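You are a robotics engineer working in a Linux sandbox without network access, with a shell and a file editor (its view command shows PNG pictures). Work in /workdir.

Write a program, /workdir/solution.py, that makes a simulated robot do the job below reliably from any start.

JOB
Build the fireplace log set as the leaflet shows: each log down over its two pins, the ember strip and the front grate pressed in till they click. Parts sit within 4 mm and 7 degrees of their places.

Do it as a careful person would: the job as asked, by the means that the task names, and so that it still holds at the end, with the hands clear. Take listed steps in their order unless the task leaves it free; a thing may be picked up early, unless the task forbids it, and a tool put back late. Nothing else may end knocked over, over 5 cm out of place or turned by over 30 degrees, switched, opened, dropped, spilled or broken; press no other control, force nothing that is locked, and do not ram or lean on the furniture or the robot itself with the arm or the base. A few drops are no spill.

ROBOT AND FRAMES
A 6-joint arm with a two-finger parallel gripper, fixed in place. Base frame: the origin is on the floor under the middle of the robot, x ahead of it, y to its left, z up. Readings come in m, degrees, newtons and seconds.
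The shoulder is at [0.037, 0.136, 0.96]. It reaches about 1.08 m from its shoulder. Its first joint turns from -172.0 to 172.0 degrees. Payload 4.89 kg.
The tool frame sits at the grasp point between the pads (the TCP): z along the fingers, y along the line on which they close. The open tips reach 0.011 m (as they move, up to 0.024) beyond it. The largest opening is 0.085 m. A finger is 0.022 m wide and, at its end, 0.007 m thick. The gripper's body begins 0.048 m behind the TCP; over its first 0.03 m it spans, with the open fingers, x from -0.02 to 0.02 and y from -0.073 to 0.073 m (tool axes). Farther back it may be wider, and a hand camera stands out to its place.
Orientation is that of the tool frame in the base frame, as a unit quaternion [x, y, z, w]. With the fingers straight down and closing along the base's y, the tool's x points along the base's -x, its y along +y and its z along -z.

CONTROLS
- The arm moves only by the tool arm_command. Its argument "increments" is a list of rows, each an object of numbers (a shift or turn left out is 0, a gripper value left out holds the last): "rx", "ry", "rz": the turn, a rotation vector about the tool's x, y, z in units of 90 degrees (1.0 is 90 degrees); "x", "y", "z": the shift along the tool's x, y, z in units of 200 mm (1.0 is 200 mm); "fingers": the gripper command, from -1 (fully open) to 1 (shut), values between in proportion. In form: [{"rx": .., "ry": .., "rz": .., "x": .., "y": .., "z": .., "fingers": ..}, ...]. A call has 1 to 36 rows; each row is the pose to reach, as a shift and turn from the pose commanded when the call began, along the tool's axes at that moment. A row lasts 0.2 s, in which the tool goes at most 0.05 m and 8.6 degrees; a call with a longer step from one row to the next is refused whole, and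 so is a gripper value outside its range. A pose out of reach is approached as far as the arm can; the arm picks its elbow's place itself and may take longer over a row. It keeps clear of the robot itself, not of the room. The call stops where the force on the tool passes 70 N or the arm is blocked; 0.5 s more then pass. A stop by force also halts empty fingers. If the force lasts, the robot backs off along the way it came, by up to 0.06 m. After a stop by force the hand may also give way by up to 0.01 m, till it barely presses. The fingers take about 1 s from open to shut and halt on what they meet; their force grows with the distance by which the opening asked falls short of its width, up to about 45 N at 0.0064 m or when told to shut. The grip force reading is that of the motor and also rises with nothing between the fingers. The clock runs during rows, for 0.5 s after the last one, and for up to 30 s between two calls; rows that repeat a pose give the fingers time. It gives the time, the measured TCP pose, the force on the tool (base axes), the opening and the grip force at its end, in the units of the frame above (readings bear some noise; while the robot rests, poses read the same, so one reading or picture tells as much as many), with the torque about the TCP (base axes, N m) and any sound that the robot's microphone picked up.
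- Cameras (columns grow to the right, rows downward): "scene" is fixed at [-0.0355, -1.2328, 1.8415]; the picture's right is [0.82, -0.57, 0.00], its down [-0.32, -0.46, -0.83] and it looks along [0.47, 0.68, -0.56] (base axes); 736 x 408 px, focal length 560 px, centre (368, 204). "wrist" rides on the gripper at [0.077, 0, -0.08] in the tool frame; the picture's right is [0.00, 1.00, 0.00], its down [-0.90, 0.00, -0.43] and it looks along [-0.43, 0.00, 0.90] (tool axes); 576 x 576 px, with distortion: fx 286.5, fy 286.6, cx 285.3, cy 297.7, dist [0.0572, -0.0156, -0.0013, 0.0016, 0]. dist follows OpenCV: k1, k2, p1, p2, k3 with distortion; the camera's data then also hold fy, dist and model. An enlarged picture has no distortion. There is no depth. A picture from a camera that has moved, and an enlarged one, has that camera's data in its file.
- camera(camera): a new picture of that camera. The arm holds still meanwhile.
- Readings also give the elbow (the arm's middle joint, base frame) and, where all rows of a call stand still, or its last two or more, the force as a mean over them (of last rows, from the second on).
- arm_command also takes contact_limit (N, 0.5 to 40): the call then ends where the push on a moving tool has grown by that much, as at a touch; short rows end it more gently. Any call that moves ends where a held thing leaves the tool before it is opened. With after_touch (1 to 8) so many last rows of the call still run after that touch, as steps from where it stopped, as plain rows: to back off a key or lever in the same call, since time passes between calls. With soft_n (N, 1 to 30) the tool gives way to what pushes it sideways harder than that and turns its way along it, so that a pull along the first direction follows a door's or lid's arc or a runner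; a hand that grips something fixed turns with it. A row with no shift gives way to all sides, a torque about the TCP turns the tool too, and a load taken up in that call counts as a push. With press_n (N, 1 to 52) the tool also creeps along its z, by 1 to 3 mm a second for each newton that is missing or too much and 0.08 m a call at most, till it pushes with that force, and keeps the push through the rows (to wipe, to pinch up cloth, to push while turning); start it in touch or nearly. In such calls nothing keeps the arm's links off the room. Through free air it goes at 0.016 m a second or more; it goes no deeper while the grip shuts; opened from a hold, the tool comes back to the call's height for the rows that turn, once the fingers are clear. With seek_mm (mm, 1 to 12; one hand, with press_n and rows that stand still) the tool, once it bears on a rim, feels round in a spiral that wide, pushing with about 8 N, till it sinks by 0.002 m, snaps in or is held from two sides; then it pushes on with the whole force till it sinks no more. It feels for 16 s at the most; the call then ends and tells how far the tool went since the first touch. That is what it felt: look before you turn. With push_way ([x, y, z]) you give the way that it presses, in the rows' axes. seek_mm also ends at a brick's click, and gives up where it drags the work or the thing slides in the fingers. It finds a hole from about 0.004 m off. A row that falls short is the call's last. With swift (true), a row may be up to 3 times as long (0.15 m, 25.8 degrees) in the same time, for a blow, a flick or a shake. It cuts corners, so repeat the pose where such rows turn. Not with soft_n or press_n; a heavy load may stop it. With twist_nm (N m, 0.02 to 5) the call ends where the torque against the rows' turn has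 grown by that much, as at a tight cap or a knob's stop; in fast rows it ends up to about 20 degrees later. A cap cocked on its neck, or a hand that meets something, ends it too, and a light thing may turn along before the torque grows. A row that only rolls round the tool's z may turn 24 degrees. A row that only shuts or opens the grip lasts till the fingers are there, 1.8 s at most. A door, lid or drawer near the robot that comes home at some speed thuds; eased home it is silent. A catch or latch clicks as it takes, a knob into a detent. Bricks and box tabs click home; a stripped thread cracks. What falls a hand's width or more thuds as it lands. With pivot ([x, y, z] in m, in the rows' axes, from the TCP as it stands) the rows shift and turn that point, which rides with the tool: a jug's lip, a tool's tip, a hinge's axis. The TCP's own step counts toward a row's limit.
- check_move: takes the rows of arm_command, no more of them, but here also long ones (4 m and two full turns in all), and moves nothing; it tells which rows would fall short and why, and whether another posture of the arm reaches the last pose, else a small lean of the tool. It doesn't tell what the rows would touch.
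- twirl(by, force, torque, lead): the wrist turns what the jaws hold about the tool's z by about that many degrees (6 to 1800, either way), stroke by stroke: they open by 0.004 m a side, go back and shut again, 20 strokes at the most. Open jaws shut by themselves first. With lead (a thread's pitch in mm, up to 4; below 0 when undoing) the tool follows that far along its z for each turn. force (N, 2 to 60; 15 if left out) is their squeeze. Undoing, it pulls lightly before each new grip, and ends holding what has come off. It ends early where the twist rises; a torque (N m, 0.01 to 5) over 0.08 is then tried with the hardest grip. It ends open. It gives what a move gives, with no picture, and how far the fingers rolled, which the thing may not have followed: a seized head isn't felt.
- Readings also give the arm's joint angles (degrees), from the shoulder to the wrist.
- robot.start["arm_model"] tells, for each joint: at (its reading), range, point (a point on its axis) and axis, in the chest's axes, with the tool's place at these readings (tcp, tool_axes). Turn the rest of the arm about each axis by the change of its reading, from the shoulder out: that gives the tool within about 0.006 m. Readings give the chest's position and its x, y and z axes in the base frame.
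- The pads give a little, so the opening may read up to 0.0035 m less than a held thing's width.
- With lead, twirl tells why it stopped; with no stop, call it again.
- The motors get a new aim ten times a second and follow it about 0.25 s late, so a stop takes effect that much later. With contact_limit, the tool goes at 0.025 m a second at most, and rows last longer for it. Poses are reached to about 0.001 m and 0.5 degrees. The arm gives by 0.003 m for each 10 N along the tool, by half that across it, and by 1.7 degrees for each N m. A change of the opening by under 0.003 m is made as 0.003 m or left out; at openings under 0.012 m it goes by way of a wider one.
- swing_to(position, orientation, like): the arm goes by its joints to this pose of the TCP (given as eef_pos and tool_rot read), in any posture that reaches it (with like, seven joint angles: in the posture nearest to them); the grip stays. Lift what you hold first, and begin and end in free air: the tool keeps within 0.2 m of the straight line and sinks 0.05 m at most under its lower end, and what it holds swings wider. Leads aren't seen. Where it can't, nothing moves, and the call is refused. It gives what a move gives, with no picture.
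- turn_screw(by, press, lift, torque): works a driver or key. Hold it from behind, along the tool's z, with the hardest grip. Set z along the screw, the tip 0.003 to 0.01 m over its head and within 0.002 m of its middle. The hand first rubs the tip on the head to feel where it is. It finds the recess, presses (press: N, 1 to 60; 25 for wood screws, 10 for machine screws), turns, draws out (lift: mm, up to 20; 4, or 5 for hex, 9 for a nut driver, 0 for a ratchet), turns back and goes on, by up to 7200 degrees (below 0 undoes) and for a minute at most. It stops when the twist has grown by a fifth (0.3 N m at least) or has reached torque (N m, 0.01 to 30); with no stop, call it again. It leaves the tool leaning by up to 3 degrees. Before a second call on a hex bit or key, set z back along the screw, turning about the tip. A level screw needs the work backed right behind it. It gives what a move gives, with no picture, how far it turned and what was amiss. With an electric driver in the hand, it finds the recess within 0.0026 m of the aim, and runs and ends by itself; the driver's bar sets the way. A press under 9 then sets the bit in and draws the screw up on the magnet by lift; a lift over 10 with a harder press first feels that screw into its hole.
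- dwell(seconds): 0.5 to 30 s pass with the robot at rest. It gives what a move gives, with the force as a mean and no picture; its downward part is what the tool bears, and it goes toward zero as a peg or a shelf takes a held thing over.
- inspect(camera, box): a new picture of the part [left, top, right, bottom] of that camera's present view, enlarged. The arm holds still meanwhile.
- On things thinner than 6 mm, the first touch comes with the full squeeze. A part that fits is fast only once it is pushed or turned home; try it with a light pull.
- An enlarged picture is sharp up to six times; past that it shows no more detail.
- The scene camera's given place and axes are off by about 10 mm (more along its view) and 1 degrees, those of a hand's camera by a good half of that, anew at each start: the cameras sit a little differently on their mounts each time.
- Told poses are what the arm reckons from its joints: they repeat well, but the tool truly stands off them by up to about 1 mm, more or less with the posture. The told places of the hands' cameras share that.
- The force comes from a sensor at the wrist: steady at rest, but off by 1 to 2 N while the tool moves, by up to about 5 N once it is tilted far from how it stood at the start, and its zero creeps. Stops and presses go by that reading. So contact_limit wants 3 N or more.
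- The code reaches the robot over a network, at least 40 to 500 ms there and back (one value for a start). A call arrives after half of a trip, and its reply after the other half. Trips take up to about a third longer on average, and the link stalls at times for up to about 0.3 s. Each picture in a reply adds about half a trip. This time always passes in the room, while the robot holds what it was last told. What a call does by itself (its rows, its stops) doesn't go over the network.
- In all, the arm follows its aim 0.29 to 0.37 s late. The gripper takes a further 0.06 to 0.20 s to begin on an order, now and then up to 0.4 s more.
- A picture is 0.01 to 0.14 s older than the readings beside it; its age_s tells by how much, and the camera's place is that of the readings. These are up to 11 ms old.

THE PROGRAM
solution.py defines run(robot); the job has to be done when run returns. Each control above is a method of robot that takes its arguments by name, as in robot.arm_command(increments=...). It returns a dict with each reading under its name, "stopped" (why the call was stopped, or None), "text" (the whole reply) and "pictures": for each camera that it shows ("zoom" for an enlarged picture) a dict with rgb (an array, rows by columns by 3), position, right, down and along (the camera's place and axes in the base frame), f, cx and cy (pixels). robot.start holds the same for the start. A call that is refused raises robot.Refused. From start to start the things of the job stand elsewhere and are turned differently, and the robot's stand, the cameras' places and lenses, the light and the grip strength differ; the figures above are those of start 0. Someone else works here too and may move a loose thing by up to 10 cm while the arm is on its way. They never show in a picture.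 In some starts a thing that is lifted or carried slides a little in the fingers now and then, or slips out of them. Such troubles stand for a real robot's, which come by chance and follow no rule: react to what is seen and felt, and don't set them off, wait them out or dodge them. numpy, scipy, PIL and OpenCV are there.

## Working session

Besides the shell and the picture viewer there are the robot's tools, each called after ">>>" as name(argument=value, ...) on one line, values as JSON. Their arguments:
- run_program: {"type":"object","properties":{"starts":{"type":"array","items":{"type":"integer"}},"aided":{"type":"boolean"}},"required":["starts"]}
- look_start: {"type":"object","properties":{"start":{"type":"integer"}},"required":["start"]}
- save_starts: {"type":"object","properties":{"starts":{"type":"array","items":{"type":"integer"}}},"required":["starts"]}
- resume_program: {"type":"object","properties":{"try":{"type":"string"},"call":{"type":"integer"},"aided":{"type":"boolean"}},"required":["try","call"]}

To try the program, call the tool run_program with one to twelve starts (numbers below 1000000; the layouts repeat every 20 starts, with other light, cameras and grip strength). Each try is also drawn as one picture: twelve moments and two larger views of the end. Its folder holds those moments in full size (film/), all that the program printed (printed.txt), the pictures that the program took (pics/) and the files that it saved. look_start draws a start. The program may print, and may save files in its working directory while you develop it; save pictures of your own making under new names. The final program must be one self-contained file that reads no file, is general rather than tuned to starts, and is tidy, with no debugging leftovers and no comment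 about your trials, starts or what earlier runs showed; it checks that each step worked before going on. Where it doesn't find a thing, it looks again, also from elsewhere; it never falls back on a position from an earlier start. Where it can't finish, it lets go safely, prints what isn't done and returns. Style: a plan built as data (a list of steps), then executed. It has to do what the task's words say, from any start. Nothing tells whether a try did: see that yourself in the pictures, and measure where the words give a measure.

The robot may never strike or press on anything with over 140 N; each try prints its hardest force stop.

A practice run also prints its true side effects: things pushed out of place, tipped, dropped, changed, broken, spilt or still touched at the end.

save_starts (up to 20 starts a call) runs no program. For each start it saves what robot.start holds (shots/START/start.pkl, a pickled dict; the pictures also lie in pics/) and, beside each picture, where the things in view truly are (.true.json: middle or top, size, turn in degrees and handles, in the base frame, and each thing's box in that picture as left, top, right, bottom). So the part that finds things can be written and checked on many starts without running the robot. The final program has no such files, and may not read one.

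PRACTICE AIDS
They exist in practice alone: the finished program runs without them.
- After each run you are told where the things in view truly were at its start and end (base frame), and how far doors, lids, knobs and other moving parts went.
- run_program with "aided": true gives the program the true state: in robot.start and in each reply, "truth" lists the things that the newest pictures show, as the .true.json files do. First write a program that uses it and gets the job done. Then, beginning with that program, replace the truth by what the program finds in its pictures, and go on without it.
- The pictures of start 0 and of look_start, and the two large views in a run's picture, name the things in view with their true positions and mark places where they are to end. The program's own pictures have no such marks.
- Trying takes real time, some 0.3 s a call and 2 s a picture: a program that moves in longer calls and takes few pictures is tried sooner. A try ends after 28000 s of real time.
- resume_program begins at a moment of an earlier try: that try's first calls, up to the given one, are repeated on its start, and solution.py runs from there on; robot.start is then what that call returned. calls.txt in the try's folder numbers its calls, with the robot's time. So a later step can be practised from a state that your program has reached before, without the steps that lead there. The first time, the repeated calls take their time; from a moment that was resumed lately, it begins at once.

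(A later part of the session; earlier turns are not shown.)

```bash
cd /workdir && cat src/c_search.py src/d_arm.py
```

```text
# ---------------------------------------------------------------- finding parts

CELL = 2.5 * MM
CELLS = np.stack(np.meshgrid(np.arange(-0.6, 0.6, CELL), np.arange(-0.32, 0.32, CELL), [0.0]), axis=-1)[:, :, 0]


def likeness_map(shape, pictures, plane, others):
    """How much each cell of a level plane looks like this kind of part, where no known body is."""
    total, count = np.full(CELLS.shape[:2], 0.003), np.full(CELLS.shape[:2], 0.01)
    for picture in pictures:
        pixels = picture.project(apply(plane, CELLS))
        seen = picture.within(pixels) & (sample(picture.covered(others).astype(np.float32), pixels) < 0.5)
        total += seen * sample(picture.likeness(shape), pixels)
        count += seen
    return (total / count).astype(np.float32)


def matches(shape, like, plane, allowed, count):
    """The best places for the part's footprint on a likeness map, as (score, level pose)."""
    reach = int((shape.length / 2 + shape.width / 2 + 12 * MM) / CELL)
    rows, columns = np.mgrid[-reach:reach + 1, -reach:reach + 1] * CELL
    angles, scores = np.arange(0, 180, 4), []
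    for angle in np.radians(angles):
        outside = np.maximum(np.abs(columns * np.cos(angle) + rows * np.sin(angle)) - shape.length / 2,
                             np.abs(rows * np.cos(angle) - columns * np.sin(angle)) - shape.width / 2)
        core, border = outside < 0, (outside > 3 * MM) & (outside < 12 * MM)
        scores.append(cv2.filter2D(like, -1, core / core.sum() - 0.8 * border / border.sum()))
    best, angle_of = np.where(allowed, np.max(scores, axis=0), -1), np.argmax(scores, axis=0)
    found = []
    for _ in range(count):
        cell = np.unravel_index(np.argmax(best), best.shape)
        found.append((best[cell], plane @ shift(*CELLS[cell]) @ turn(z=angles[angle_of[cell]])))
        offsets = np.abs(apply(inverse(found[-1][1]) @ plane, CELLS))
        best[(offsets[..., 0] < 0.65 * shape.length) & (offsets[..., 1] < shape.width / 2 + 0.015)] = -1
    return found


def overlap(shape, pose, pictures, others):
    """From 0 to 1, how well the part at this pose coincides with a patch of its colour."""
    common = union = 1e-6
    for picture in pictures:
        like, hand = picture.likeness(shape), picture.covered([])
        inside = picture.mask(shape.solids, pose) & ~hand
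        grow = round(6 * MM * picture.focal / distance(picture.pose, pose))
        beside = picture.mask(shape.solids, pose, grow) & ~picture.mask(shape.bulk, pose) & ~picture.covered(others)
        common += like[inside].sum()
        union += inside.sum() + like[beside].sum() + 1
    return common / union


def hole_contrast(shape, pose, pictures, others):
    """How much darker than their surroundings the places of a log's holes are."""
    spots = np.r_[ring(2 * MM, 6), ring(7 * MM, 12)]
    contrasts = []
    for picture, way, hole in itertools.product(pictures, (1, -1), shape.holes):
        points = apply(pose, np.c_[spots, np.zeros(len(spots))] + hole * (1, 1, way))
        if way * unit(picture.eye - points[0]) @ pose[:3, 2] > 0.3 and not picture.hidden(points, others).any():
            tone = colour_terms(sample(picture.colour, picture.project(points)))[0]
            contrasts.append(np.percentile(tone[6:], 25) - tone[:6].mean())
    return np.sum(contrasts) / (len(contrasts) + 0.5)


def rolled(pose, angle):
    return level(pose) @ turn(y=pitch(pose)) @ turn(x=angle)


def log_roll(shape, pose, pictures, others):
    """The roll at which a log's holes show; a log that shows none lies on its side."""
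    angles = np.arange(-88, 92, 4)
    contrasts = [max(hole_contrast(shape, rolled(pose, angle) @ shift(x=along * MM), pictures, others)
                     for along in (-2, 0, 2)) for angle in angles]
    return angles[np.argmax(contrasts)] if max(contrasts) > 0.3 else 90


def lump_share(pose, pictures):
    """How much of the strip's colour stands out beyond the face that this pose has on top."""
    points = np.linspace((-0.1, 0, 0.0125), (0.1, 0, 0.0125), 60)
    shares = [0.0]
    for picture in pictures:
        eye = apply(inverse(pose), picture.eye)
        clear = np.isinf(STRIP.solids[0].entry(eye, points - (0, 0, 1.3 * MM) - eye))
        clear &= ~picture.hidden(apply(pose, points), [])
        if clear.sum() > 20:
            shares.append(sample(picture.likeness(STRIP), picture.project(apply(pose, points[clear]))).mean())
    return max(shares)


def strip_roll(pose, pictures):
    """The roll at which the strip's lumps show; lumps that don't stand out to a side are on top."""
    base = wrap(roll(pose), 90)
    share, angle = max((lump_share(rolled(pose, base + way), pictures), base + way) for way in (-90, 90))
    return angle if share > 0.25 else base


def lying_pose(shape, guess, pictures, others, ground=None):
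    """Fits a part near the guess, in each way that it can lie: flat on the ground, or else freely.

    Gives a score from 0 to 2 and the pose.
    """
    slack = (30, 30, 15, 5, 10, 10) if ground is None else (30, 30, 0.2, 0.05, 0.05, 10)
    results = []
    for angle in shape.rolls:
        start = rolled(guess, angle)
        pose, support = fit(shape, start if ground is None else shape.set_on(start, ground),
                            pictures, others, slack, (10, 7, 4, 2.5, 1.5))
        if shape is STRIP:
            pose = rolled(pose, strip_roll(pose, pictures))
        if len(shape.holes):
            start = rolled(pose, log_roll(shape, pose, pictures, others))
            pose, support = fit(shape, start if ground is None else shape.set_on(start, ground),
                                pictures, others, (30, 30, max(slack[2], 0.5), 5, slack[4], 10), (4, 2.5, 1.5))
        results.append((overlap(shape, pose, pictures, others) + support, pose))
    return max(results, key=lambda result: result[0])


def find_bed(picture, spot):
    """The bed's pose, searched for around a spot at about table height; None if it isn't seen."""
    results = [(0.0, None)]
    for rise in (-0.04, 0, 0.04):
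        plane = spot @ shift(z=rise)
        like = likeness_map(BED, [picture], plane, [])
        for (_, guess), flip in itertools.product(matches(BED, like, plane, True, 2), (0, 180)):
            pose, support = fit(BED, guess @ turn(z=flip), [picture], [], (30, 30, 30, 0.05, 0.05, 10), (14, 10, 7, 4, 3))
            results.append((support + overlap(BED, pose, [picture], []), pose))
    score, pose = max(results, key=lambda result: result[0])
    return pose if score > 1.0 else None


def spine(shape, pose):
    return apply(pose, np.linspace((-shape.length / 2, 0, 0), (shape.length / 2, 0, 0), 25))


def find_parts(shapes, pictures, known, board):
    """One loose part for each of the shapes, as far as they show on the board: (shape, pose)."""
    allowed = (np.abs(CELLS[..., 0]) < 0.53) & (CELLS[..., 1] > -0.26) & (CELLS[..., 1] < 0.19)
    options, missing, guesses = [], list(shapes), []
    for shape in dict.fromkeys(shapes):
        plane = board @ shift(z=0.55 * shape.height)
        like = likeness_map(shape, pictures, plane, known)
        options += [(score, shape, pose) for score, pose in matches(shape, like, plane, allowed, 4)]
    for score, shape, guess in sorted(options, key=lambda option: -option[0]):
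        taken = any((cdist(spine(shape, guess), spine(*other)).min(axis=1) < 0.015).mean() > 0.3 for other in guesses)
        if score > 0.35 and shape in missing and not taken:
            missing.remove(shape)
            guesses.append((shape, guess))
    return [(shape, lying_pose(shape, guess, pictures, known + without(guesses, guess), board[2, 3])[1])
            for shape, guess in guesses]


def without(bodies, pose):
    return [body for body in bodies if body[1] is not pose]


def held_pose(shape, expected, picture):
    """Fits a part in the fingers, which may have slid or swung from where it is expected; gives (score, pose)."""
    def attempt(along, down, swing):
        start = picture.tool @ shift(along * MM, 0, down * MM) @ turn(y=swing) @ inverse(picture.tool) @ expected
        slack = (10, 1, 10, 10 if len(shape.holes) else 0.2, 10, 0.3)
        pose, support = fit(shape, start, [picture], [], slack, (6, 4, 2.5, 1.5, 1))
        return overlap(shape, pose, [picture], []) + support, pose

    return attempt(0, 0, 0)


def seated_pose(shape, seat, pictures, others):
    pose, support = fit(shape, seat, pictures, [body for body in others if body[0] is not BED], (5, 5, 5, 2, 3, 3), (5, 3, 2, 1.5))
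    return support, pose
# ---------------------------------------------------------------- the arm

SHOULDER = np.array([0.06, 0.0, 0.96])
ARM_LENGTH = 0.817
RELEASE = 5 * MM


class Setback(Exception):
    """Something didn't go as planned, so the step has to look again and start over."""


def split(tool):
    """The tool's yaw, and its lean from straight down as a rotation vector."""
    _, _, z, w = Rotation.from_matrix((tool @ DOWN)[:3, :3]).as_quat()
    yaw = wrap(np.degrees(2 * np.arctan2(z, w)))
    return yaw, rotation_vector(turn(z=-yaw) @ tool @ DOWN)


def between(start, goal, share):
    """A pose on the way between two; the yaw never passes 180 degrees, where the wrist would wind up."""
    yaw, lean, place = (a + share * (b - a) for a, b in zip((*split(start), start[:3, 3]), (*split(goal), goal[:3, 3])))
    return shift(*place) @ turn(z=yaw) @ turn(*lean) @ DOWN


def wrist_joints(tool):
    """The angle of the first joint, and the places of the wrist and of the forearm's end."""
    wrist = apply(tool, (0, 0, -0.242))
    x, y, _ = wrist - SHOULDER
    swing = np.arctan2(y, x) - np.arcsin(min(0.133 / np.hypot(x, y), 1))
    side = np.array([-np.sin(swing), np.cos(swing), 0])
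    return np.degrees(swing), wrist, wrist - 0.1 * unit(np.cross(tool[:3, 2], side)) - 0.133 * side


def reachable(tool, spare=0.01):
    swing, _, forearm = wrist_joints(tool)
    yaw, lean = split(tool)
    return (0.25 < np.linalg.norm(forearm - SHOULDER) < ARM_LENGTH - spare
            and abs(yaw) < 170 and abs(swing - yaw) < 152 and np.linalg.norm(lean) < 60)


class Arm:
    """Moves, grips and takes pictures. aim is the pose last told, and holding the width of what it holds."""

    def __init__(self, robot):
        self.robot, self.reply = robot, robot.start
        self.lens = robot.start["pictures"]["wrist"]
        self.mount = Mount()
        self.aim = self.pose
        self.holding = 0
        self.snaps = 0

    @property
    def pose(self):
        pose = shift(*self.reply["eef_pos"])
        pose[:3, :3] = Rotation.from_quat(self.reply["tool_rot"]).as_matrix()
        return pose

    @property
    def opening(self):
        return self.reply["grip_width"]

    @property
    def force(self):
        return np.array(self.reply["contact_force"])

    def send(self, rows, goal, **options):
        self.reply = self.robot.arm_command(increments=rows, **options)
        self.snaps += any(line.startswith("heard") and ("snap" in line or "click" in line)
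                          for line in self.reply["text"].splitlines())
        arrived = (not self.reply["stopped"] and distance(goal, self.pose) < 2.5 * MM
                   and np.linalg.norm(rotation_vector(inverse(goal) @ self.pose)) < 1.5)
        self.aim = between(goal, self.pose, 0.25) if arrived else self.pose
        if self.holding and (self.opening < 2.5 * MM or "left the tool" in (self.reply["stopped"] or "")):
            self.grip(self.holding + RELEASE)
            raise Setback("it slipped out of the fingers")

    def move(self, goal, pace=0.04, **options):
        """Goes straight to the goal, pace at a time; False if a contact_limit ended the way early."""
        start = self.aim
        turning = np.hypot(split(goal)[0] - split(start)[0], np.linalg.norm(split(goal)[1] - split(start)[1]))
        count = int(max(distance(start, goal) / pace, turning / 7)) + 1
        poses = [between(start, goal, min(k / count, 1)) for k in range(1, count + 3)]
        for part in np.array_split(poses, int(max(len(poses) / 36.01, turning / 160)) + 1):
            steps = [inverse(self.aim) @ pose for pose in part]
            rows = [dict(zip(("x", "y", "z", "rx", "ry", "rz"), map(float, (*step[:3, 3] / 0.2, *rotation_vector(step) / 90))))
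                    for step in steps]
            self.send(rows, part[-1], **options)
            if self.reply["stopped"] and "contact_limit" not in options:
                raise Setback(f"the arm was stopped: {self.reply['stopped']}")
            if self.reply["stopped"]:
                return False
        return True

    def push(self, depth):
        """Aims that much further along the fingers, whatever is in the way."""
        self.send([{"z": depth / 0.2 * share} for share in (0.5, 1, 1)], self.aim @ shift(z=depth))

    def grip(self, opening):
        self.holding = 0
        self.send([{"fingers": float(np.clip(1 - 2 * opening / FULL_OPENING, -1, 1))}] * 2, self.aim)

    def picture(self, points):
        """An enlarged picture of that part of the hand camera's view which holds these points."""
        size = self.lens["rgb"].shape[0]
        seen = apply(inverse(self.pose @ CAMERA_PLACE @ CAMERA_AXES @ self.mount.error), points)
        pixels = seen[:, :2] / np.maximum(seen[:, 2:], 0.02) * self.lens["f"] + (self.lens["cx"], self.lens["cy"])
        low, high = np.clip([pixels.min(axis=0) - 30, pixels.max(axis=0) + 30], 0, size)
        side = int(np.clip(max(high - low), size / 4, size))
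        left, top = (int(value) for value in np.clip((low + high - side) / 2, 0, size - side))
        reply = self.robot.inspect(camera="wrist", box=[left, top, left + side, top + side])
        return Picture(reply["pictures"]["zoom"], self.pose[:3, 3], self.opening, self.mount)
```

```bash
cd /workdir && cat src/e_plan.py
```

```text
# ---------------------------------------------------------------- planning holds and ways

FLIPS = (turn(), turn(z=180))
CLEAR_HEIGHT = 0.1
BACK_LIMIT = 0.185


@dataclass(frozen=True)
class Step:
    """One part to build in; lengths in mm.

    place is x and y on the bed, the height of its underside and its yaw. entry is how far above
    that it meets its pins or slot, and drop how far it may be left to sink by itself. It is gripped
    where it is thick, offset from its middle, with the fingertips tips above its underside. A part
    that clicks is pressed at the first free one of presses (x, z and the fingers' yaw).
    """
    name: str
    shape: Shape
    place: tuple
    entry: float
    drop: float
    thick: float
    tips: float
    offset: float = 0
    presses: tuple = ()

    def seat(self, bed):
        x, y, z, yaw = self.place
        return bed @ shift(x * MM, y * MM, z * MM + self.shape.height / 2) @ turn(z=yaw)


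class Room:
    """What the hand has to keep clear of: the board, the things behind it, and the bodies on it."""

    def __init__(self, board, bodies):
        self.board = board
        self.points = np.concatenate([np.full((1, 3), 9.0), *(apply(pose, shape.skin) for shape, pose in bodies)])
        self.tree = cKDTree(self.points)

    def admits(self, tool, opening, margin):
        solids = hand_solids(round(opening / MM))[1]
        corners = apply(inverse(self.board) @ tool, np.concatenate([solid.corners for solid in solids]))
        joints = apply(inverse(self.board), wrist_joints(tool)[1:])
        if corners[:, 2].min() < min(margin, 0.5 * MM) or joints[:, 2].min() < 0.085:
            return False
        if any(((points[:, 1] + radius > BACK_LIMIT) & (points[:, 2] - radius < 0.27)).any()
               for points, radius in ((corners, 0), (joints, 0.055))):
            return False
        points = apply(inverse(tool), self.points)
        points = points[(np.abs(points[:, 0] - 0.02) < 0.09) & (np.abs(points[:, 1]) < 0.085) & (points[:, 2] < 0.03)]
        return not len(points) or all(solid.gap(points).min() > margin for solid in solids)

    def passes(self, tool, opening, margin):
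        """Whether the hand can come to this pose along its fingers, and rise from it."""
        return (all(reachable(pose) for pose in (tool, shift(z=CLEAR_HEIGHT) @ tool, tool @ shift(z=-0.05)))
                and all(self.admits(tool @ shift(z=-back), opening, margin) for back in (0, 0.012, 0.025, 0.045)))

    def has_place(self, shape, pose, margin):
        """Whether the part can lie there: on the board, with this margin to the other bodies."""
        points = apply(pose, shape.skin[::4])
        beyond = np.abs(apply(inverse(self.board), points)[:, :2]) - BOARD_SIZE / 2
        return beyond.max() < -8 * MM and np.isinf(self.tree.query(points, distance_upper_bound=margin)[0]).all()


def viewpoint(eye, target, yaw, room):
    """The tool pose that puts the camera as near to eye as it can go, facing the target."""
    eye = np.array(eye, float)
    for _ in range(40):
        ahead, left, up = apply(turn(z=-yaw), target - eye)
        sideways, outward = np.degrees([np.arctan2(left, np.hypot(ahead, up)), np.arctan2(ahead, -up)])
        tool = shift(*eye) @ turn(z=yaw) @ turn(x=0.6 * sideways) @ turn(y=13.5 - outward) @ DOWN @ inverse(CAMERA_PLACE)
        if reachable(tool, 0.025) and room.admits(tool, FULL_OPENING, 0.02):
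            break
        eye += (-0.015 * eye[0], -0.015 * eye[1], 0.002)
    return tool


def pinch(tips, width):
    """The tool pose whose fingertips, closed to this width, stand at the frame tips and point down its z."""
    return tips @ DOWN @ shift(z=-tip_reach(width))


def holds(step, pose):
    """Ways to grip the part as it lies, as (cost, tool pose in the part's frame, width)."""
    shape, tilt = step.shape, roll(pose)
    if shape is GRATE and abs(tilt) > 45:
        yield from post_holds(tilt)
        return
    if shape is STRIP and abs(tilt) > 45:
        frame, width, tips, offset = turn(x=-90 * np.sign(tilt)), 22 * MM, 3.5 * MM, 0
    elif len(shape.holes) and abs(tilt) > 12:
        frame, width, tips, offset = turn(x=-tilt), (shape.width + shape.height) / 2, -4.5 * MM, 0
    else:
        frame, width, tips, offset = turn(), step.thick * MM, step.tips * MM - shape.height / 2, step.offset * MM
    alongs = (np.arange(-2, 2) * POST_PITCH * MM if shape is GRATE
              else offset + np.linspace(-0.18, 0.18, 7) * shape.length)
    for along, lean, rise in itertools.product(alongs, (0, -10, -20, -30, 10, 20, 30), (0, 4 * MM)):
        low = tips + rise + FINGER_HALF_WIDTH * abs(np.sin(np.radians(lean)))
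        cost = abs(along - offset) / 0.015 + abs(lean + pitch(pose)) / 5 + rise / 0.002
        yield cost, pinch(frame @ shift(along, 0, low) @ turn(y=lean), width), width


def post_holds(tilt):
    """Ways to grip a post of the lying grate, with a corner of each finger in the windows beside it.

    A hand that leans toward the finials can stand the grate up; the other way it can only carry it.
    """
    side = np.sign(tilt)
    for post, lean, flip in itertools.product((0, -1, 1), (50, -40), FLIPS):
        corner = shift(post * POST_PITCH * MM, -side * 3.2 * MM, 20.3 * MM) @ turn(x=-side * 98)
        tips = corner @ turn(z=-side * 90) @ turn(y=lean) @ shift(x=-np.sign(lean) * FINGER_HALF_WIDTH) @ flip
        yield 2 * abs(post) + (lean < 0) * 20, pinch(tips, 6 * MM), 6 * MM


def approach_opening(tool, width, room):
    """The widest useful opening with which the hand gets to this pose; None if there is none."""
    rooms = (7,) if width < 0.01 and tool[2, 2] > -0.82 else (11, 8, 5, 3.5)
    return next((width + 2 * spare * MM for spare in rooms if room.passes(tool, width + 2 * spare * MM, 2 * MM)), None)


def seating(step, bed, hold, width, room):
    """How a part held like this goes in: (cost, its seat, how far above that it is let go), or None."""
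    options = []
    for flip in FLIPS:
        seat = step.seat(bed) @ flip
        yaw, lean = split(seat @ hold)
        drop = next((drop for drop in np.arange(0, step.drop + 0.1, 2) * MM
                     if room.passes(shift(z=drop) @ seat @ hold, width + RELEASE, 0.5 * MM)), None)
        if drop is not None and np.linalg.norm(lean) < 35:
            options.append((abs(yaw + 15) / 100 + drop / 0.004, seat, drop))
    return min(options, key=lambda option: option[0], default=None)


def laying(step, pose, hold, width, room):
    """Where to set down a part held like this, as upright as can be and easy to grip again, or None."""
    shape, bare = step.shape, Room(room.board, [])
    side = np.sign(roll(pose))
    lying = side * min((abs(angle) for angle in (*shape.rolls, 90)), key=lambda angle: abs(angle - abs(roll(pose))))
    spots = [room.board @ shift(x, y) @ turn(z=yaw) for x in np.arange(-0.36, 0.361, 0.02)
             for y in np.arange(-0.135, 0.13, 0.015) for yaw in range(0, 360, 45)]
    spots.sort(key=lambda spot: distance(spot, pose) + abs(wrap(heading(spot) - heading(pose))) / 2000
               + 0.5 * np.linalg.norm(spot[:2, 3]))
    for slope, angle in itertools.product((0, 0.5, 1), (*side * np.arange(0, shape.tipping, 3), lying)):
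        stance = shape.set_on(turn(y=slope * pitch(pose)) @ turn(x=angle), 0)
        trial = room.board @ shift(y=-0.1) @ stance @ hold
        if np.linalg.norm(split(trial)[1]) > 58 or not bare.admits(trial, width + RELEASE, 0.5 * MM):
            continue
        rest = turn(x=lying if angle == lying else 0)
        pivot = shape.corners[np.argmin(apply(turn(x=angle), shape.corners)[:, 2])]
        rest = shape.set_on(shift(y=apply(stance, pivot)[1] - apply(rest, pivot)[1]) @ rest, 0)
        regrips = sorted(holds(step, rest), key=lambda option: option[0])[:2 if shape is GRATE and angle == lying != 0 else 1]
        for spot in spots:
            if (reachable(spot @ stance @ hold, 0.02) and room.has_place(shape, spot @ rest, 0.018)
                    and room.passes(spot @ stance @ hold, width + RELEASE, 3 * MM)
                    and any(reachable(spot @ rest @ again, 0.03) and room.passes(spot @ rest @ again, size + 0.014, 3 * MM)
                            for _, again, size in regrips)):
                return spot @ stance
    return None


def picking(step, pose, bed, room, built):
    """The best way to pick the part up: (its pose, the hold, its width, the opening), or None.

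    built is the room without the loose parts. A hold with which it can go straight in comes first.
    """
    options = sorted(((cost + abs(split(pose @ flip @ hold)[0] + 15) / 100, pose @ flip, hold, width)
                      for flip in FLIPS for cost, hold, width in holds(step, pose @ flip)), key=lambda option: option[0])
    direct, others = [], []
    for cost, lying, hold, width in options:
        if direct and cost > min(option[0] for option in direct):
            break
        opening = approach_opening(lying @ hold, width, room)
        if opening:
            way = seating(step, bed, hold, width, built)
            cost += (0.022 + width - opening) / 0.006 + (way[0] if way else 0)
            (direct if way else others).append((cost, lying, hold, width, opening))
    if direct:
        return min(direct, key=lambda option: option[0])[1:]
    return next((option[1:] for option in sorted(others, key=lambda option: option[0])[:6]
                 if laying(step, *option[1:4], room) is not None), None)
```

```bash
cd /workdir && cat src/f_job.py dev/overlay.py dev/lib.py dev/show.py dev/summ.py
```

```text
# ---------------------------------------------------------------- the job

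PLAN = [
    Step("ember strip", STRIP, place=(0, 10, -9, 0), entry=9, drop=2, thick=20, tips=10.5, offset=-15,
         presses=((0, 16, 0), (-20, 16, 0), (20, 16, 0))),
    Step("back log", BACK_LOG, place=(10, 48, 0, 0), entry=60, drop=16, thick=48, tips=13),
    Step("left front log", FRONT_LOG, place=(-75, -24, 0, 0), entry=60, drop=16, thick=44.5, tips=13),
    Step("right front log", FRONT_LOG, place=(75, -24, 0, 0), entry=60, drop=16, thick=44.5, tips=13),
    Step("birch log", BIRCH_LOG, place=(-82.5, 12, 40, 52.63), entry=20, drop=8, thick=32.5, tips=5),
    Step("charred log", CHARRED_LOG, place=(57.5, 12, 40, 64.08), entry=20, drop=8, thick=31, tips=5),
    Step("front grate", GRATE, place=(0, -63, -9, 0), entry=9, drop=2, thick=6, tips=20, offset=-POST_PITCH,
         presses=((-POST_PITCH / 2, 32.75, 90), (POST_PITCH / 2, 32.75, 90))),
]

OVERVIEWS = [(0.72, -0.1), (0.66, 0.25), (0.62, -0.45), (0.5, -0.1)]
TABLE_HEIGHT = 0.77
BED_VIEWS = [(0, 8, 0), (0, 38, 0), (85, 8, -15), (135, 8, -10), (-85, 8, 15), (-85, 35, 10)]
SURVEYS = [((-0.2, -0.06), (0.2, -0.06)), ((-0.36, -0.14), (0, -0.14), (0.36, -0.14))]
RETRIES = [(0, 0, 0), (0, 0, 0), (0, 1.5, 0), (0, -1.5, 0), (1.5, 0, 0), (-1.5, 0, 0), (0, 0, 1), (0, 0, -1)]
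TRIES = 12


def misplacement(pose, seat):
    """The shift (mm) and the turn (degrees) of a part from its seat, either way round."""
    error = inverse(seat) @ pose
    error = error @ FLIPS[int(error[0, 0] < 0)]
    return error[:3, 3] / MM, np.linalg.norm(rotation_vector(error))


class Job:
    """What is known about the bed and the parts, and the actions that the steps are made of."""

    def __init__(self, robot):
        self.arm = Arm(robot)
        self.bed = shift(0.8, -0.1, TABLE_HEIGHT) @ turn(z=-90)
        self.board = self.bed @ shift(z=-BED_HEIGHT)
        self.done, self.loose, self.clicked = [], [], set()
        self.step = self.hold = None

    @property
    def built(self):
        return [(BED, self.bed), *((step.shape, step.seat(self.bed)) for step in self.done)]

    @property
    def room(self):
        return Room(self.board, self.built + self.loose)

    @property
    def held(self):
        return self.arm.pose @ inverse(self.hold)

    # ---- getting about and looking

    def travel(self, goal):
        """Rises till the hand and what it holds are above everything, crosses over, and sinks to the goal."""
        start = self.arm.aim
        points = np.concatenate([solid.corners for solid in hand_solids(round(self.arm.opening / MM))[1]])
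        if self.arm.holding:
            points = np.r_[points, apply(inverse(self.hold), self.step.shape.corners)]
        hang = max(-(points @ between(start, goal, share)[2, :3]).min() for share in np.linspace(0, 1, 9))
        height = self.board[2, 3] + CLEAR_HEIGHT + hang
        for pose in (shift(z=max(height - start[2, 3], 0)) @ start, shift(z=max(height - goal[2, 3], 0)) @ goal):
            if pose is not start and distance(pose, self.arm.aim) + np.abs(pose - self.arm.aim).max() > 1e-6:
                self.arm.move(pose)
        if height > goal[2, 3]:
            self.arm.move(goal, pace=0.025)

    def picture(self, points):
        picture = self.arm.picture(points)
        picture.balance(apply(self.bed, BOARD_POINTS))
        return picture

    def view(self, eye, points, yaw=None):
        """A picture of these points from about that place."""
        target = (points.min(axis=0) + points.max(axis=0)) / 2
        yaw = np.degrees(np.arctan2(target[1], target[0])) / 2 if yaw is None else yaw
        self.travel(viewpoint(eye, target, yaw, Room(self.board, [])))
        return self.picture(points)

    def close_views(self, shape, pose, slants=(-28, 0, 28)):
        frame = level(pose) @ FLIPS[int(pose[0, 0] - pose[1, 0] < 0)]
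        away = 0.2 + 0.4 * shape.length
        return [self.view(apply(frame @ turn(x=slant), (0, 0, away)), apply(pose, shape.corners)) for slant in slants]

    def find_bed(self):
        """Looks for the bed from above, then measures it and the camera's mount from several sides."""
        self.arm.grip(FULL_OPENING)
        for x, y in OVERVIEWS:
            self.travel(shift(x, y, TABLE_HEIGHT + 0.38) @ DOWN)
            spot = shift(x + 0.08, y, TABLE_HEIGHT) @ turn(z=-90)
            picture = self.arm.picture(apply(spot, CELLS.reshape(-1, 3)))
            picture.balance(apply(spot, BOARD_POINTS))
            guess = find_bed(picture, spot)
            if guess is None:
                continue
            self.bed, first_error = guess, self.arm.mount.error
            pictures = [self.view(guess[:3, 3] + apply(turn(z=yaw) @ turn(y=-out) @ turn(x=side), (0, 0, 0.32)),
                                  apply(guess, BED.corners), yaw) for yaw, out, side in BED_VIEWS]
            self.bed, support = fit(BED, guess, pictures, [], (30, 30, 30, 0.2, 0.2, 5),
                                    (24, 18, 14, 10, 7, 4, 2.5, 1.5, 1.2), calibrate=not self.done)
            if support > 0.5:
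                self.board = self.board if self.step else level(self.bed) @ shift(z=-BED_HEIGHT)
                return
            self.arm.mount.error = first_error
        raise Setback("the bed isn't in sight")

    def check_bed(self, pictures, others):
        pose, support = fit(BED, self.bed, pictures, others, (10, 10, 0.05, 0.01, 0.01, 2), (6, 4, 2.5, 1.5))
        self.trace('bed', BED, pose, support, [])
        return support > 0.35 and distance(pose, self.bed) < 3 * MM and abs(wrap(heading(pose) - heading(self.bed))) < 1

    def survey(self, stations):
        """Finds the parts that are still loose."""
        area = np.array(list(itertools.product((-0.27, 0.27), (-0.2, 0.17), [0])))
        pictures = [self.view(apply(self.board, (x, y, 0.42)), apply(self.board @ shift(x), area), 0) for x, y in stations]
        if not self.check_bed(pictures, self.built[1:]):
            self.find_bed()
        self.loose = find_parts([step.shape for step in PLAN if step not in self.done], pictures, self.built, self.board)
        return pictures

    def examine(self, shape, guess, earlier):
        """The pose of a part from close by, or None if it isn't there; its neighbours are measured again too."""
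        pictures = self.close_views(shape, guess)
        self.loose = without(self.loose, guess)
        others = self.built + self.loose
        score, pose = lying_pose(shape, guess, pictures, others, self.board[2, 3])
        if score < 1.5:
            free_score, free_pose = lying_pose(shape, pose, pictures, others)
            score, pose = (free_score, free_pose) if free_score > score + 0.08 else (score, pose)
        self.trace('examine', shape, pose, score, pictures)
        if score < 1.05:
            return None
        for index, (kind, place) in enumerate(self.loose):
            if cdist(spine(shape, pose), spine(kind, place)).min() < 0.09:
                around_it = self.built + without(self.loose, place) + [(shape, pose)]
                self.loose[index] = kind, lying_pose(kind, place, pictures + earlier, around_it, self.board[2, 3])[1]
        return pose

    def locate(self):
        """The pose of the step's part, wherever it lies."""
        shape, seat = self.step.shape, self.step.seat(self.bed)
        for stations in SURVEYS:
            pictures = self.survey(stations)
            guesses = sorted((pose for kind, pose in self.loose if kind is shape), key=lambda pose: distance(pose, seat))
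            for guess in guesses:
                pose = self.examine(shape, guess, pictures)
                if pose is not None:
                    return pose
        raise Setback("it isn't in sight")

    def look_at_held(self):
        """Measures how the part sits in the fingers, as it may have slid or turned there."""
        shape, expected = self.step.shape, self.held
        picture = self.picture(np.r_[apply(expected, shape.corners), apply(self.bed, BED.corners)])
        score, pose = held_pose(shape, expected, picture)
        self.trace('held', shape, pose, score, [picture])
        self.hold = inverse(pose) @ self.arm.pose
        return picture

    # ---- acting

    def feel(self, goal, touch=6):
        """Goes to the goal, slowly at the end, and stops at a touch; gives the way that was left."""
        if distance(self.arm.aim, goal) < 0.012 or self.arm.move(
                between(goal, self.arm.aim, 0.008 / distance(self.arm.aim, goal)), pace=4 * MM, contact_limit=touch):
            self.arm.move(goal, pace=1.5 * MM, contact_limit=touch)
        return distance(self.arm.pose, goal)

    def withdraw(self, opening):
        self.arm.grip(opening)
        self.arm.move(self.arm.pose @ shift(z=-0.045), pace=0.008)

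    def pick(self, pose):
        shape, arm = self.step.shape, self.arm
        choice = picking(self.step, pose, self.bed, self.room, Room(self.board, self.built))
        if choice is None:
            raise Setback("there is no way to grip it")
        pose, self.hold, width, opening = choice
        back = np.clip((self.board[2, 3] + 0.085 - (pose @ self.hold)[2, 3]) / -(pose @ self.hold)[2, 2], 0.04, 0.07)
        self.travel(pose @ self.hold @ shift(z=-back))
        picture = self.picture(apply(pose, shape.corners))
        others = self.built + self.loose
        seen, support = fit(shape, pose, [picture], others, (1, 2, 0.1, 0.05, 0.05, 0.5), (6, 4, 2.5))
        self.trace('last', shape, seen, overlap(shape, seen, [picture], others) + support, [picture])
        if overlap(shape, seen, [picture], others) + support < 0.8 or distance(seen, pose) > 3 * MM:
            raise Setback("it was moved")
        arm.grip(opening)
        if self.feel(pose @ self.hold) > 4 * MM:
            self.withdraw(opening)
            raise Setback("the fingers met something")
        arm.grip(0)
        if abs(arm.opening - width) > 5 * MM:
            self.withdraw(opening)
            raise Setback("the fingers didn't close on it")
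        arm.holding, self.hold = arm.opening, inverse(pose) @ arm.pose
        if not arm.move(shift(z=0.03) @ arm.aim, pace=5 * MM, contact_limit=25):
            self.withdraw(opening)
            raise Setback("it is caught on something")
        self.look_at_held()

    def set_down(self):
        """Sets the held part down on the board, so that it can be gripped better."""
        spot = laying(self.step, self.held, self.hold, self.arm.holding, self.room)
        if spot is None:
            raise Setback("there is no place to set it down")
        self.trace('lay', self.step.shape, spot, 0, [])
        self.travel(shift(z=0.03) @ spot @ self.hold)
        self.feel(shift(z=-2 * MM) @ spot @ self.hold, touch=4)
        self.arm.move(shift(z=0.7 * MM) @ self.arm.pose)
        self.withdraw(self.arm.holding + RELEASE)

    def lower(self, goal):
        """Lowers the held part toward the goal for as long as it sinks; gives the height that is left."""
        left = self.arm.pose[2, 3] - goal[2, 3]
        while not self.arm.move(shift(z=-left) @ self.arm.aim, pace=1.5 * MM, contact_limit=12, soft_n=2):
            left, before = self.arm.pose[2, 3] - goal[2, 3], left
            self.trace_stop(left)
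            if before - left < 0.8 * MM or left < 2.5 * MM:
                break
        return self.arm.pose[2, 3] - goal[2, 3]

    def insert(self):
        """Puts the held part on its pins or into its slot and lets go; False if it needs another grip."""
        step = self.step
        for x, y, yaw in RETRIES:
            for stage in ("near", "over"):
                way = seating(step, self.bed, self.hold, self.arm.holding, Room(self.board, self.built))
                if way is None:
                    return False
                _, seat, drop = way
                above = shift(z=(step.entry + 6) * MM) @ seat @ shift(x * MM, y * MM) @ turn(z=yaw) @ self.hold
                (self.travel if distance(self.arm.aim, above) > 0.06 else self.arm.move)(above)
                if stage == "near":
                    picture = self.look_at_held()
                    self.check_bed([picture], self.built[1:] + [(step.shape, self.held)])
            left = self.lower(shift(z=drop - 1.5 * MM) @ seat @ self.hold) - 1.5 * MM
            self.trace_stop(left)
            if left < (2.5 * MM if step.presses else step.drop * MM - drop):
                self.withdraw(self.arm.holding + RELEASE)
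                return True
            self.arm.move(shift(z=above[2, 3] - self.arm.pose[2, 3]) @ self.arm.pose, pace=5 * MM)
        return False

    def press(self, spots, limit):
        """Presses on the seated part with the shut fingers, harder and harder, till it clicks."""
        arm, seat, room = self.arm, self.step.seat(self.bed), Room(self.board, self.built)
        tools = [pinch(seat @ shift(x * MM, 0, z * MM) @ turn(z=yaw), 0) for x, z, yaw in spots]
        arm.grip(0)
        for tool in (tool for tool in tools if room.passes(tool, 0, 1 * MM)):
            snaps = arm.snaps
            self.travel(tool @ shift(z=-0.025))
            idle = arm.force
            self.feel(tool @ shift(z=4 * MM))
            for _ in range(14):
                if arm.snaps > snaps or (arm.force - idle)[2] > limit:
                    break
                arm.push(2 * MM)
                self.trace_stop(tool[2, 3] - arm.pose[2, 3])
            arm.move(arm.pose @ shift(z=-0.05), pace=0.008)
            if arm.snaps > snaps:
                return True
        return False

    def placement(self, step):
        """How the step's part sits at its seat: a score for seeing it there, and its pose."""
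        self.arm.grip(FULL_OPENING)
        seat = step.seat(self.bed)
        pictures = self.close_views(step.shape, seat, (-25, 25))
        others = [body for body in self.built if distance(body[1], seat) > MM]
        score, pose = seated_pose(step.shape, seat, pictures, others)
        self.check_bed(pictures, others[1:] + [(step.shape, pose)])
        self.trace('seated', step.shape, pose, score, pictures)
        return score, pose

    def build(self, step):
        """Carries out one step, starting over after each setback."""
        self.step = step
        for _ in range(TRIES):
            try:
                self.arm.grip(FULL_OPENING)
                self.pick(self.locate())
                snaps = self.arm.snaps
                if not self.insert():
                    self.set_down()
                    continue
                if step.presses and self.arm.snaps == snaps and not self.press(step.presses, 55):
                    raise Setback("it didn't click")
                score, pose = self.placement(step)
                offset, angle = misplacement(pose, step.seat(self.bed))
                if score < 0.3 or np.abs(offset).max() > 3 or angle > 4:
                    raise Setback("it doesn't sit in its place")
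                self.done.append(step)
                return True
            except Setback as setback:
                print(f"{step.name}: {setback}")
                self.let_go()
        return False

    def let_go(self):
        """Frees the hand and raises it."""
        if self.arm.holding:
            self.feel(shift(z=-0.15) @ self.arm.aim, touch=4)
            self.withdraw(self.arm.holding + RELEASE)
        self.travel(self.arm.pose)

    def trace(self, *things):
        pass

    def trace_stop(self, *things):
        pass


def run(robot):
    job = Job(robot)
    job.find_bed()
    for step in PLAN:
        if not job.build(step):
            break
    job.travel(shift(0.55, 0, 1.1) @ DOWN)
    print("Not done:", [step.name for step in PLAN if step not in job.done])


# ======== development overlay
import pickle, time
np.set_printoptions(precision=1, suppress=True, linewidth=200)
NAMES = {BED: 'log bed', BACK_LOG: 'back log', FRONT_LOG: 'front log', BIRCH_LOG: 'birch log', CHARRED_LOG: 'charred log', STRIP: 'ember strip', GRATE: 'front grate'}
LOG = []
def dlog(*a):
    LOG.append(' '.join(str(x) for x in a)); open('dev.txt', 'a').write(LOG[-1] + '\n')
_init = Picture.__init__
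def _keep(self, data, position, opening, mount):
    _init(self, data, position, opening, mount); self.raw = dict(data, eef=np.array(position), grip=opening, truth=_keep.truth)
_keep.truth = None
Picture.__init__ = _keep
class Spy:
    def __init__(s, r): s.r = r; s.start = r.start; s.Refused = r.Refused; s.n = 0
    def arm_command(s, **k):
        s.n += 1; r = s.r.arm_command(**k)
        extra = [x for x in r['text'].split('\n') if not x.startswith(('clock','eef_pos','tool_rot','contact_force','torque','grip_','joint','elbow','chest','mean force','stops so far')) and 'changed by as much' not in x]
        if extra: dlog('   call', s.n, r['clock'], extra)
        return r
    def inspect(s, **k):
        s.n += 1; r = s.r.inspect(**k); _keep.truth = r.get('truth'); return r
def describe(job, pose):
    e = inverse(job.bed) @ pose
    return f"{e[:3, 3] / MM} h{heading(e):.1f} p{pitch(e):.1f} r{roll(e):.1f}"
def trace(job, tag, shape, pose, score, pictures):
    n = job.arm.robot.n; more = ''
    if tag == 'held':
        e = inverse(job.held) @ pose; more = f'slid {e[:3, 3] / MM} {rotation_vector(e)} w{job.arm.opening / MM:.1f}'
    truth = pictures and pictures[-1].raw['truth']
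    ts = [t for t in truth or [] if t['name'] == NAMES[shape]]
    if ts:
        t = min(ts, key=lambda t: np.linalg.norm(np.array(t['centre']) - pose[:3, 3]))
        bulk = np.concatenate([s.corners for s in shape.bulk]); c = apply(pose, (bulk.min(0) + bulk.max(0)) / 2)
        more += f" | err {(c - t['centre']) / MM} {wrap(heading(pose) - t['yaw'], 180):.1f} tilt {t['tilt']}"
    dlog(n, f"{job.arm.reply['clock']:.0f}s", tag, NAMES[shape], f'{score:.2f}', describe(job, pose), more)
    if pictures:
        pickle.dump(dict(tag=tag, name=NAMES[shape], pose=pose, expected=job.held if tag == 'held' else None, bed=job.bed, error=job.arm.mount.error, wood=job.arm.mount.wood,
                         built=[(NAMES[s], p) for s, p in job.built], loose=[(NAMES[s], p) for s, p in job.loose], pictures=[p.raw for p in pictures]), open(f'{n:03d}_{tag}.pkl', 'wb'))
def trace_stop(job, left):
    a = job.arm
    dlog(a.robot.n, '  left', round(left / MM, 1), 'F', apply(turn(z=-heading(job.bed)), a.force), 'T', apply(turn(z=-heading(job.bed)), a.reply['torque']) * 100, describe(job, job.held) if a.holding else '')
Job.trace, Job.trace_stop = trace, trace_stop
_survey = Job.survey
def survey(job, stations):
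    pictures = _survey(job, stations)
    dlog(job.arm.robot.n, 'survey', ' ; '.join(f"{NAMES[s][:7]} {(inverse(job.bed) @ p)[0, 3] / MM:.0f},{(inverse(job.bed) @ p)[1, 3] / MM:.0f} r{roll(p):.0f}" for s, p in job.loose))
    pickle.dump(dict(tag='survey', bed=job.bed, error=job.arm.mount.error, wood=job.arm.mount.wood, built=[(NAMES[s], p) for s, p in job.built], loose=[(NAMES[s], p) for s, p in job.loose], pictures=[p.raw for p in pictures]), open(f'{job.arm.robot.n:03d}_survey.pkl', 'wb'))
    return pictures
Job.survey = survey
_print = print
def print(*a): _print(*a); dlog('>>', *a)
_run = run
def run(robot):
    t0 = time.process_time(); _run(Spy(robot)); dlog('cpu', round(time.process_time() - t0))
import glob,pickle,sys,time
for f in sorted(glob.glob('/workdir/src/[a-f]_*.py')): exec(compile(open(f).read(),f,'exec'))
np.set_printoptions(precision=2, suppress=True, linewidth=170)
def load(f): return pickle.load(open(f,'rb'))
def board_points(bed): return apply(bed,np.c_[np.mgrid[-.39:.39:.006,-.15:.15:.006].reshape(2,-1).T,np.full(130*50,-.02)])
def pic(f,mount,bed=None):
    d=load(f); p=Picture(d,d['eef'],d['grip'],mount); p.raw=d
    if bed is not None: p.balance(board_points(bed))
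    return p
SH={'log bed':BED,'back log':BACK_LOG,'front log':FRONT_LOG,'birch log':BIRCH_LOG,'charred log':CHARRED_LOG,'ember strip':STRIP,'front grate':GRATE}
def draw(p,items,size=None):
    im=(255*np.clip(p.rgb[...,::-1],0,1)**.7).astype(np.uint8).copy()
    for shape,pose in items:
        pts=apply(pose,outline(shape,apply(inverse(pose),p.eye))[0]); h=p.hidden(pts,[])
        for uv,hh in zip(p.project(pts),h):
            if np.abs(uv).max()<3000: cv2.circle(im,tuple(np.round(uv*8).astype(int)),10,(255,0,0) if hh else (0,255,0),-1,cv2.LINE_AA,3)
    return im if size is None else cv2.resize(im,(size,size),interpolation=cv2.INTER_AREA)
def grid(ims,cols,f='/workdir/pics/m.png'):
    ims=list(ims)
    while len(ims)%cols: ims.append(ims[0]*0)
    cv2.imwrite(f,np.vstack([np.hstack(ims[i:i+cols]) for i in range(0,len(ims),cols)]))
STARTS=[40,41,44,45,46,47,52,53,55,56]
def rec(f):
    d=load(f); m=Mount(); m.error=d['error']; m.wood=d['wood']
    d['P']=[]
    for r in d['pictures']:
        p=Picture(r,r['eef'],r['grip'],m); p.raw=r; p.balance(apply(d['bed'],BOARD_POINTS)); d['P'].append(p)
    d['built']=[(SH[n],p) for n,p in d['built']]; d['loose']=[(SH[n],p) for n,p in d['loose']]
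    if 'name' in d: d['shape']=SH[d['name']]
    return d
from lib import *
cols,size=int(sys.argv[1]),int(sys.argv[2]); ims=[]
for a in sys.argv[3:]:
    run,s,n,*k=a.split(':')
    f=sorted(glob.glob(f'../runs/{run}_start{s}/{n}*.pkl'))[-1]; d=rec(f)
    for i in (map(int,k[0]) if k else range(len(d['P']))):
        im=draw(d['P'][i],[(d['shape'],d['pose'])] if 'shape' in d else d['loose'],size); cv2.putText(im,s+' '+f.split('/')[-1][:-4],(3,14),0,.5,(0,255,255),1); ims.append(im)
grid(ims,cols)
import sys,glob,re
for d in sorted(glob.glob(f'/workdir/runs/{sys.argv[1]}_*'),key=lambda x:int(x.split('start')[1])):
    try: L=open(d+'/dev.txt').read().split('\n')
    except FileNotFoundError: continue
    print('==',d.split('/')[-1])
    for l in L:
        m=re.search(r'slid \[(.*?)\] \[(.*?)\]',l); e=re.search(r'err \[(.*?)\]',l)
        big=m and (max(abs(float(x)) for x in m[1].split())>2.5 or max(abs(float(x)) for x in m[2].split())>2.5)
        bad=e and max(abs(float(x)) for x in e[1].split())>2.6
        if big or bad or l.startswith('>>') and 'Not done: []' not in l or ('call' in l and 'snap' not in l) or ' lay ' in l: print('  ',re.sub(r' +',' ',l)[:190].replace('; the commanded pose is now the measured one',''))
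```

View /workdir/start0/pics/000_scene.png

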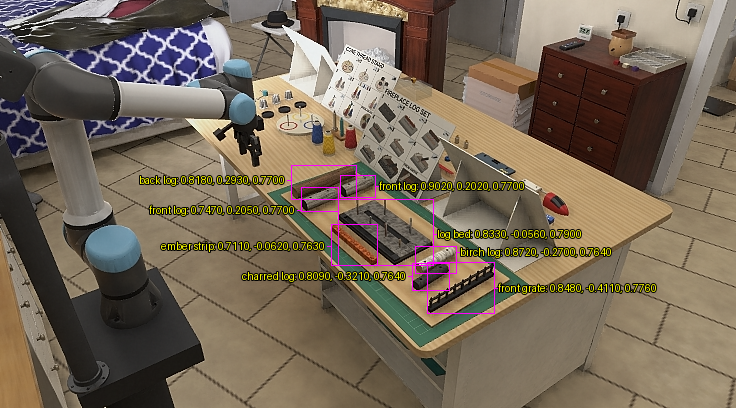

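```bash
cd /workdir && ls runs | tail -30; ls runs/014_start66 | head -80; cat runs/014_start66/dev.txt | cut -c1-190 | tail -32; nproc; free -g
```

```text
009_start21
009_start23
009_start28
009_start29
009_start30
009_start37
009_start38
010_start40
010_start41
010_start44
010_start45
010_start46
010_start47
010_start52
010_start53
010_start55
010_start56
011_start61
012_start61
013_start61
014_start60
014_start62
014_start63
014_start64
014_start65
014_start66
014_start67
014_start72
014_start73
014_start75
021_survey.pkl
027_examine.pkl
030_last.pkl
036_held.pkl
040_held.pkl
062_seated.pkl
067_survey.pkl
073_examine.pkl
076_last.pkl
082_held.pkl
086_held.pkl
098_seated.pkl
103_survey.pkl
109_examine.pkl
112_last.pkl
118_held.pkl
123_held.pkl
134_seated.pkl
139_survey.pkl
145_examine.pkl
148_last.pkl
154_held.pkl
158_held.pkl
169_seated.pkl
174_survey.pkl
180_examine.pkl
183_last.pkl
189_held.pkl
193_held.pkl
202_seated.pkl
207_survey.pkl
213_examine.pkl
216_last.pkl
222_held.pkl
226_held.pkl
235_seated.pkl
240_survey.pkl
246_examine.pkl
249_last.pkl
255_held.pkl
259_held.pkl
265_held.pkl
278_survey.pkl
284_examine.pkl
287_last.pkl
293_held.pkl
295_held.pkl
301_held.pkl
314_survey.pkl
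320_examine.pkl
323_last.pkl
329_held.pkl
331_held.pkl
337_held.pkl
350_survey.pkl
356_examine.pkl
359_last.pkl
365_held.pkl
367_held.pkl
387_seated.pkl
calls.txt
dev.txt
film
film.png
pics
printed.txt
solution.py
301 527s held front grate 1.09 [  0.2 -63.1  21.6] h0.1 p6.8 r-0.1 slid [ 0.1 -0.4  7.9] [0.  6.7 0.1] w6.4 | err [-0.2 -2.5  8. ] 0.2 tilt 1
301 527s bed log bed 0.84 [-0.2  0.7 -0. ] h0.3 p0.0 r-0.0 
301 527s lay front grate 0.00 [   0.  -105.   -12.2] h0.0 p-0.0 r-0.0 
314 549s bed log bed 0.59 [ 0.7  0.5 -0. ] h-0.0 p-0.0 r0.0 
314 survey front g -1,-103 r0
320 556s examine front grate 1.57 [  -0.9 -103.4  -12.2] h0.2 p-0.0 r-0.0  | err [ 0.6  0.1 -0.7] 0.3 tilt 0
323 562s last front grate 1.84 [  -0.7 -103.8  -12.2] h0.2 p-0.0 r-0.0  | err [ 0.3 -0.1 -0.7] 0.3 tilt 0
329 574s held front grate 1.65 [  -1.2 -104.1   13.6] h0.2 p-0.3 r-0.1 slid [ 0.1 -0.2 -3.3] [ 0.  -0.4  0. ] w6.4 | err [-0.   0.5 -3.9] 0.3 tilt 0
331 575s held front grate 0.99 [  0.9 -63.   18.1] h-0.3 p4.6 r-0.1 slid [ 0.6 -0.3  4.5] [0.  4.7 0. ] w6.4 | err [-0.1 -1.4  0.6] -0.2 tilt 0
331 575s bed log bed 0.78 [-0.1  0.4 -0. ] h0.0 p0.0 r-0.0 
333   left 6.3 F [0.5 0.1 1.2] T [-4.5 14.9 -1. ] [  1.3 -63.3   2.6] h-0.2 p1.7 r0.1
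334   left 4.7 F [2.2 0.9 4.7] T [ 2.3 21.1  0. ] [  1.2 -63.3   2.4] h-0.1 p1.7 r0.4
337 585s held front grate 1.30 [  0.7 -63.3  25.5] h-0.0 p5.9 r-0.2 slid [ 0.1 -0.3 10.8] [0.  6.5 0.1] w6.4 | err [-0.4 -3.6 12.9] 0.1 tilt 2
337 585s bed log bed 0.77 [-0.1  0.5 -0. ] h0.2 p0.0 r-0.0 
337 585s lay front grate 0.00 [   0.  -105.   -12.2] h0.0 p-0.0 r-0.0 
350 607s bed log bed 0.60 [ 0.1  0.7 -0. ] h-0.0 p-0.0 r0.0 
350 survey front g -6,-103 r0
356 614s examine front grate 1.54 [  -3.  -104.1  -12.2] h-0.3 p-0.0 r-0.0  | err [ 0.1  1.2 -0.7] -0.2 tilt 0
359 620s last front grate 1.83 [  -2.7 -104.4  -12.2] h-0.3 p-0.0 r-0.0  | err [-0.3  0.9 -0.7] -0.2 tilt 0
365 632s held front grate 1.53 [  -2.5 -104.3   15.9] h-0.3 p-1.2 r0.1 slid [ 0.4 -0.2 -1.3] [ 0.  -1.2  0. ] w6.4 | err [-0.2  1.  -1.5] -0.2 tilt 0
367 633s held front grate 0.94 [ -1.3 -62.5  14.2] h0.2 p2.8 r0.0 slid [-0.7 -0.1  0.6] [ 0.   2.7 -0. ] w6.4 | err [ 0.5  0.3 -1.3] 0.3 tilt 1
367 633s bed log bed 0.84 [ 0.2 -0.4  0. ] h-0.3 p-0.0 r0.0 
369   left 1.9 F [0.2 0.5 0.3] T [-7.3  7.8 -1. ] [ -0.3 -63.1   0.5] h0.0 p0.3 r0.0
378   left -3.1 F [-0.3  0.1  4.1] T [-6.8 -6.2  0. ] 
379   left -3.0 F [-0.7 -1.1  8.4] T [-8.8 -7.3  0. ] 
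380   left -2.9 F [ 0.   0.  11.8] T [-8.8 -6.3  0. ] 
   call 381 658.3 ['heard: snap']
381   left -1.8 F [-1.4 -3.9 15. ] T [-15.8  -6.5   2. ] 
387 667s bed log bed 0.69 [-0.1  0.3 -0. ] h-0.0 p-0.0 r0.0 
387 667s seated front grate 0.68 [  0.3 -63.4   0.4] h-0.0 p-0.1 r-0.8  | err [-0.2  0.6  0.9] 0.1 tilt 0
>> Not done: []
cpu 48
2
               total        used        free      shared  buff/cache   available
Mem:               3           0           3           0           0           3
Swap:              0           0           0
```

```bash
cd /workdir/dev && python3 show.py 3 500 014:66:329 014:66:331 014:66:337 014:66:036 014:66:040 014:66:193
```

```text
(no output)
```

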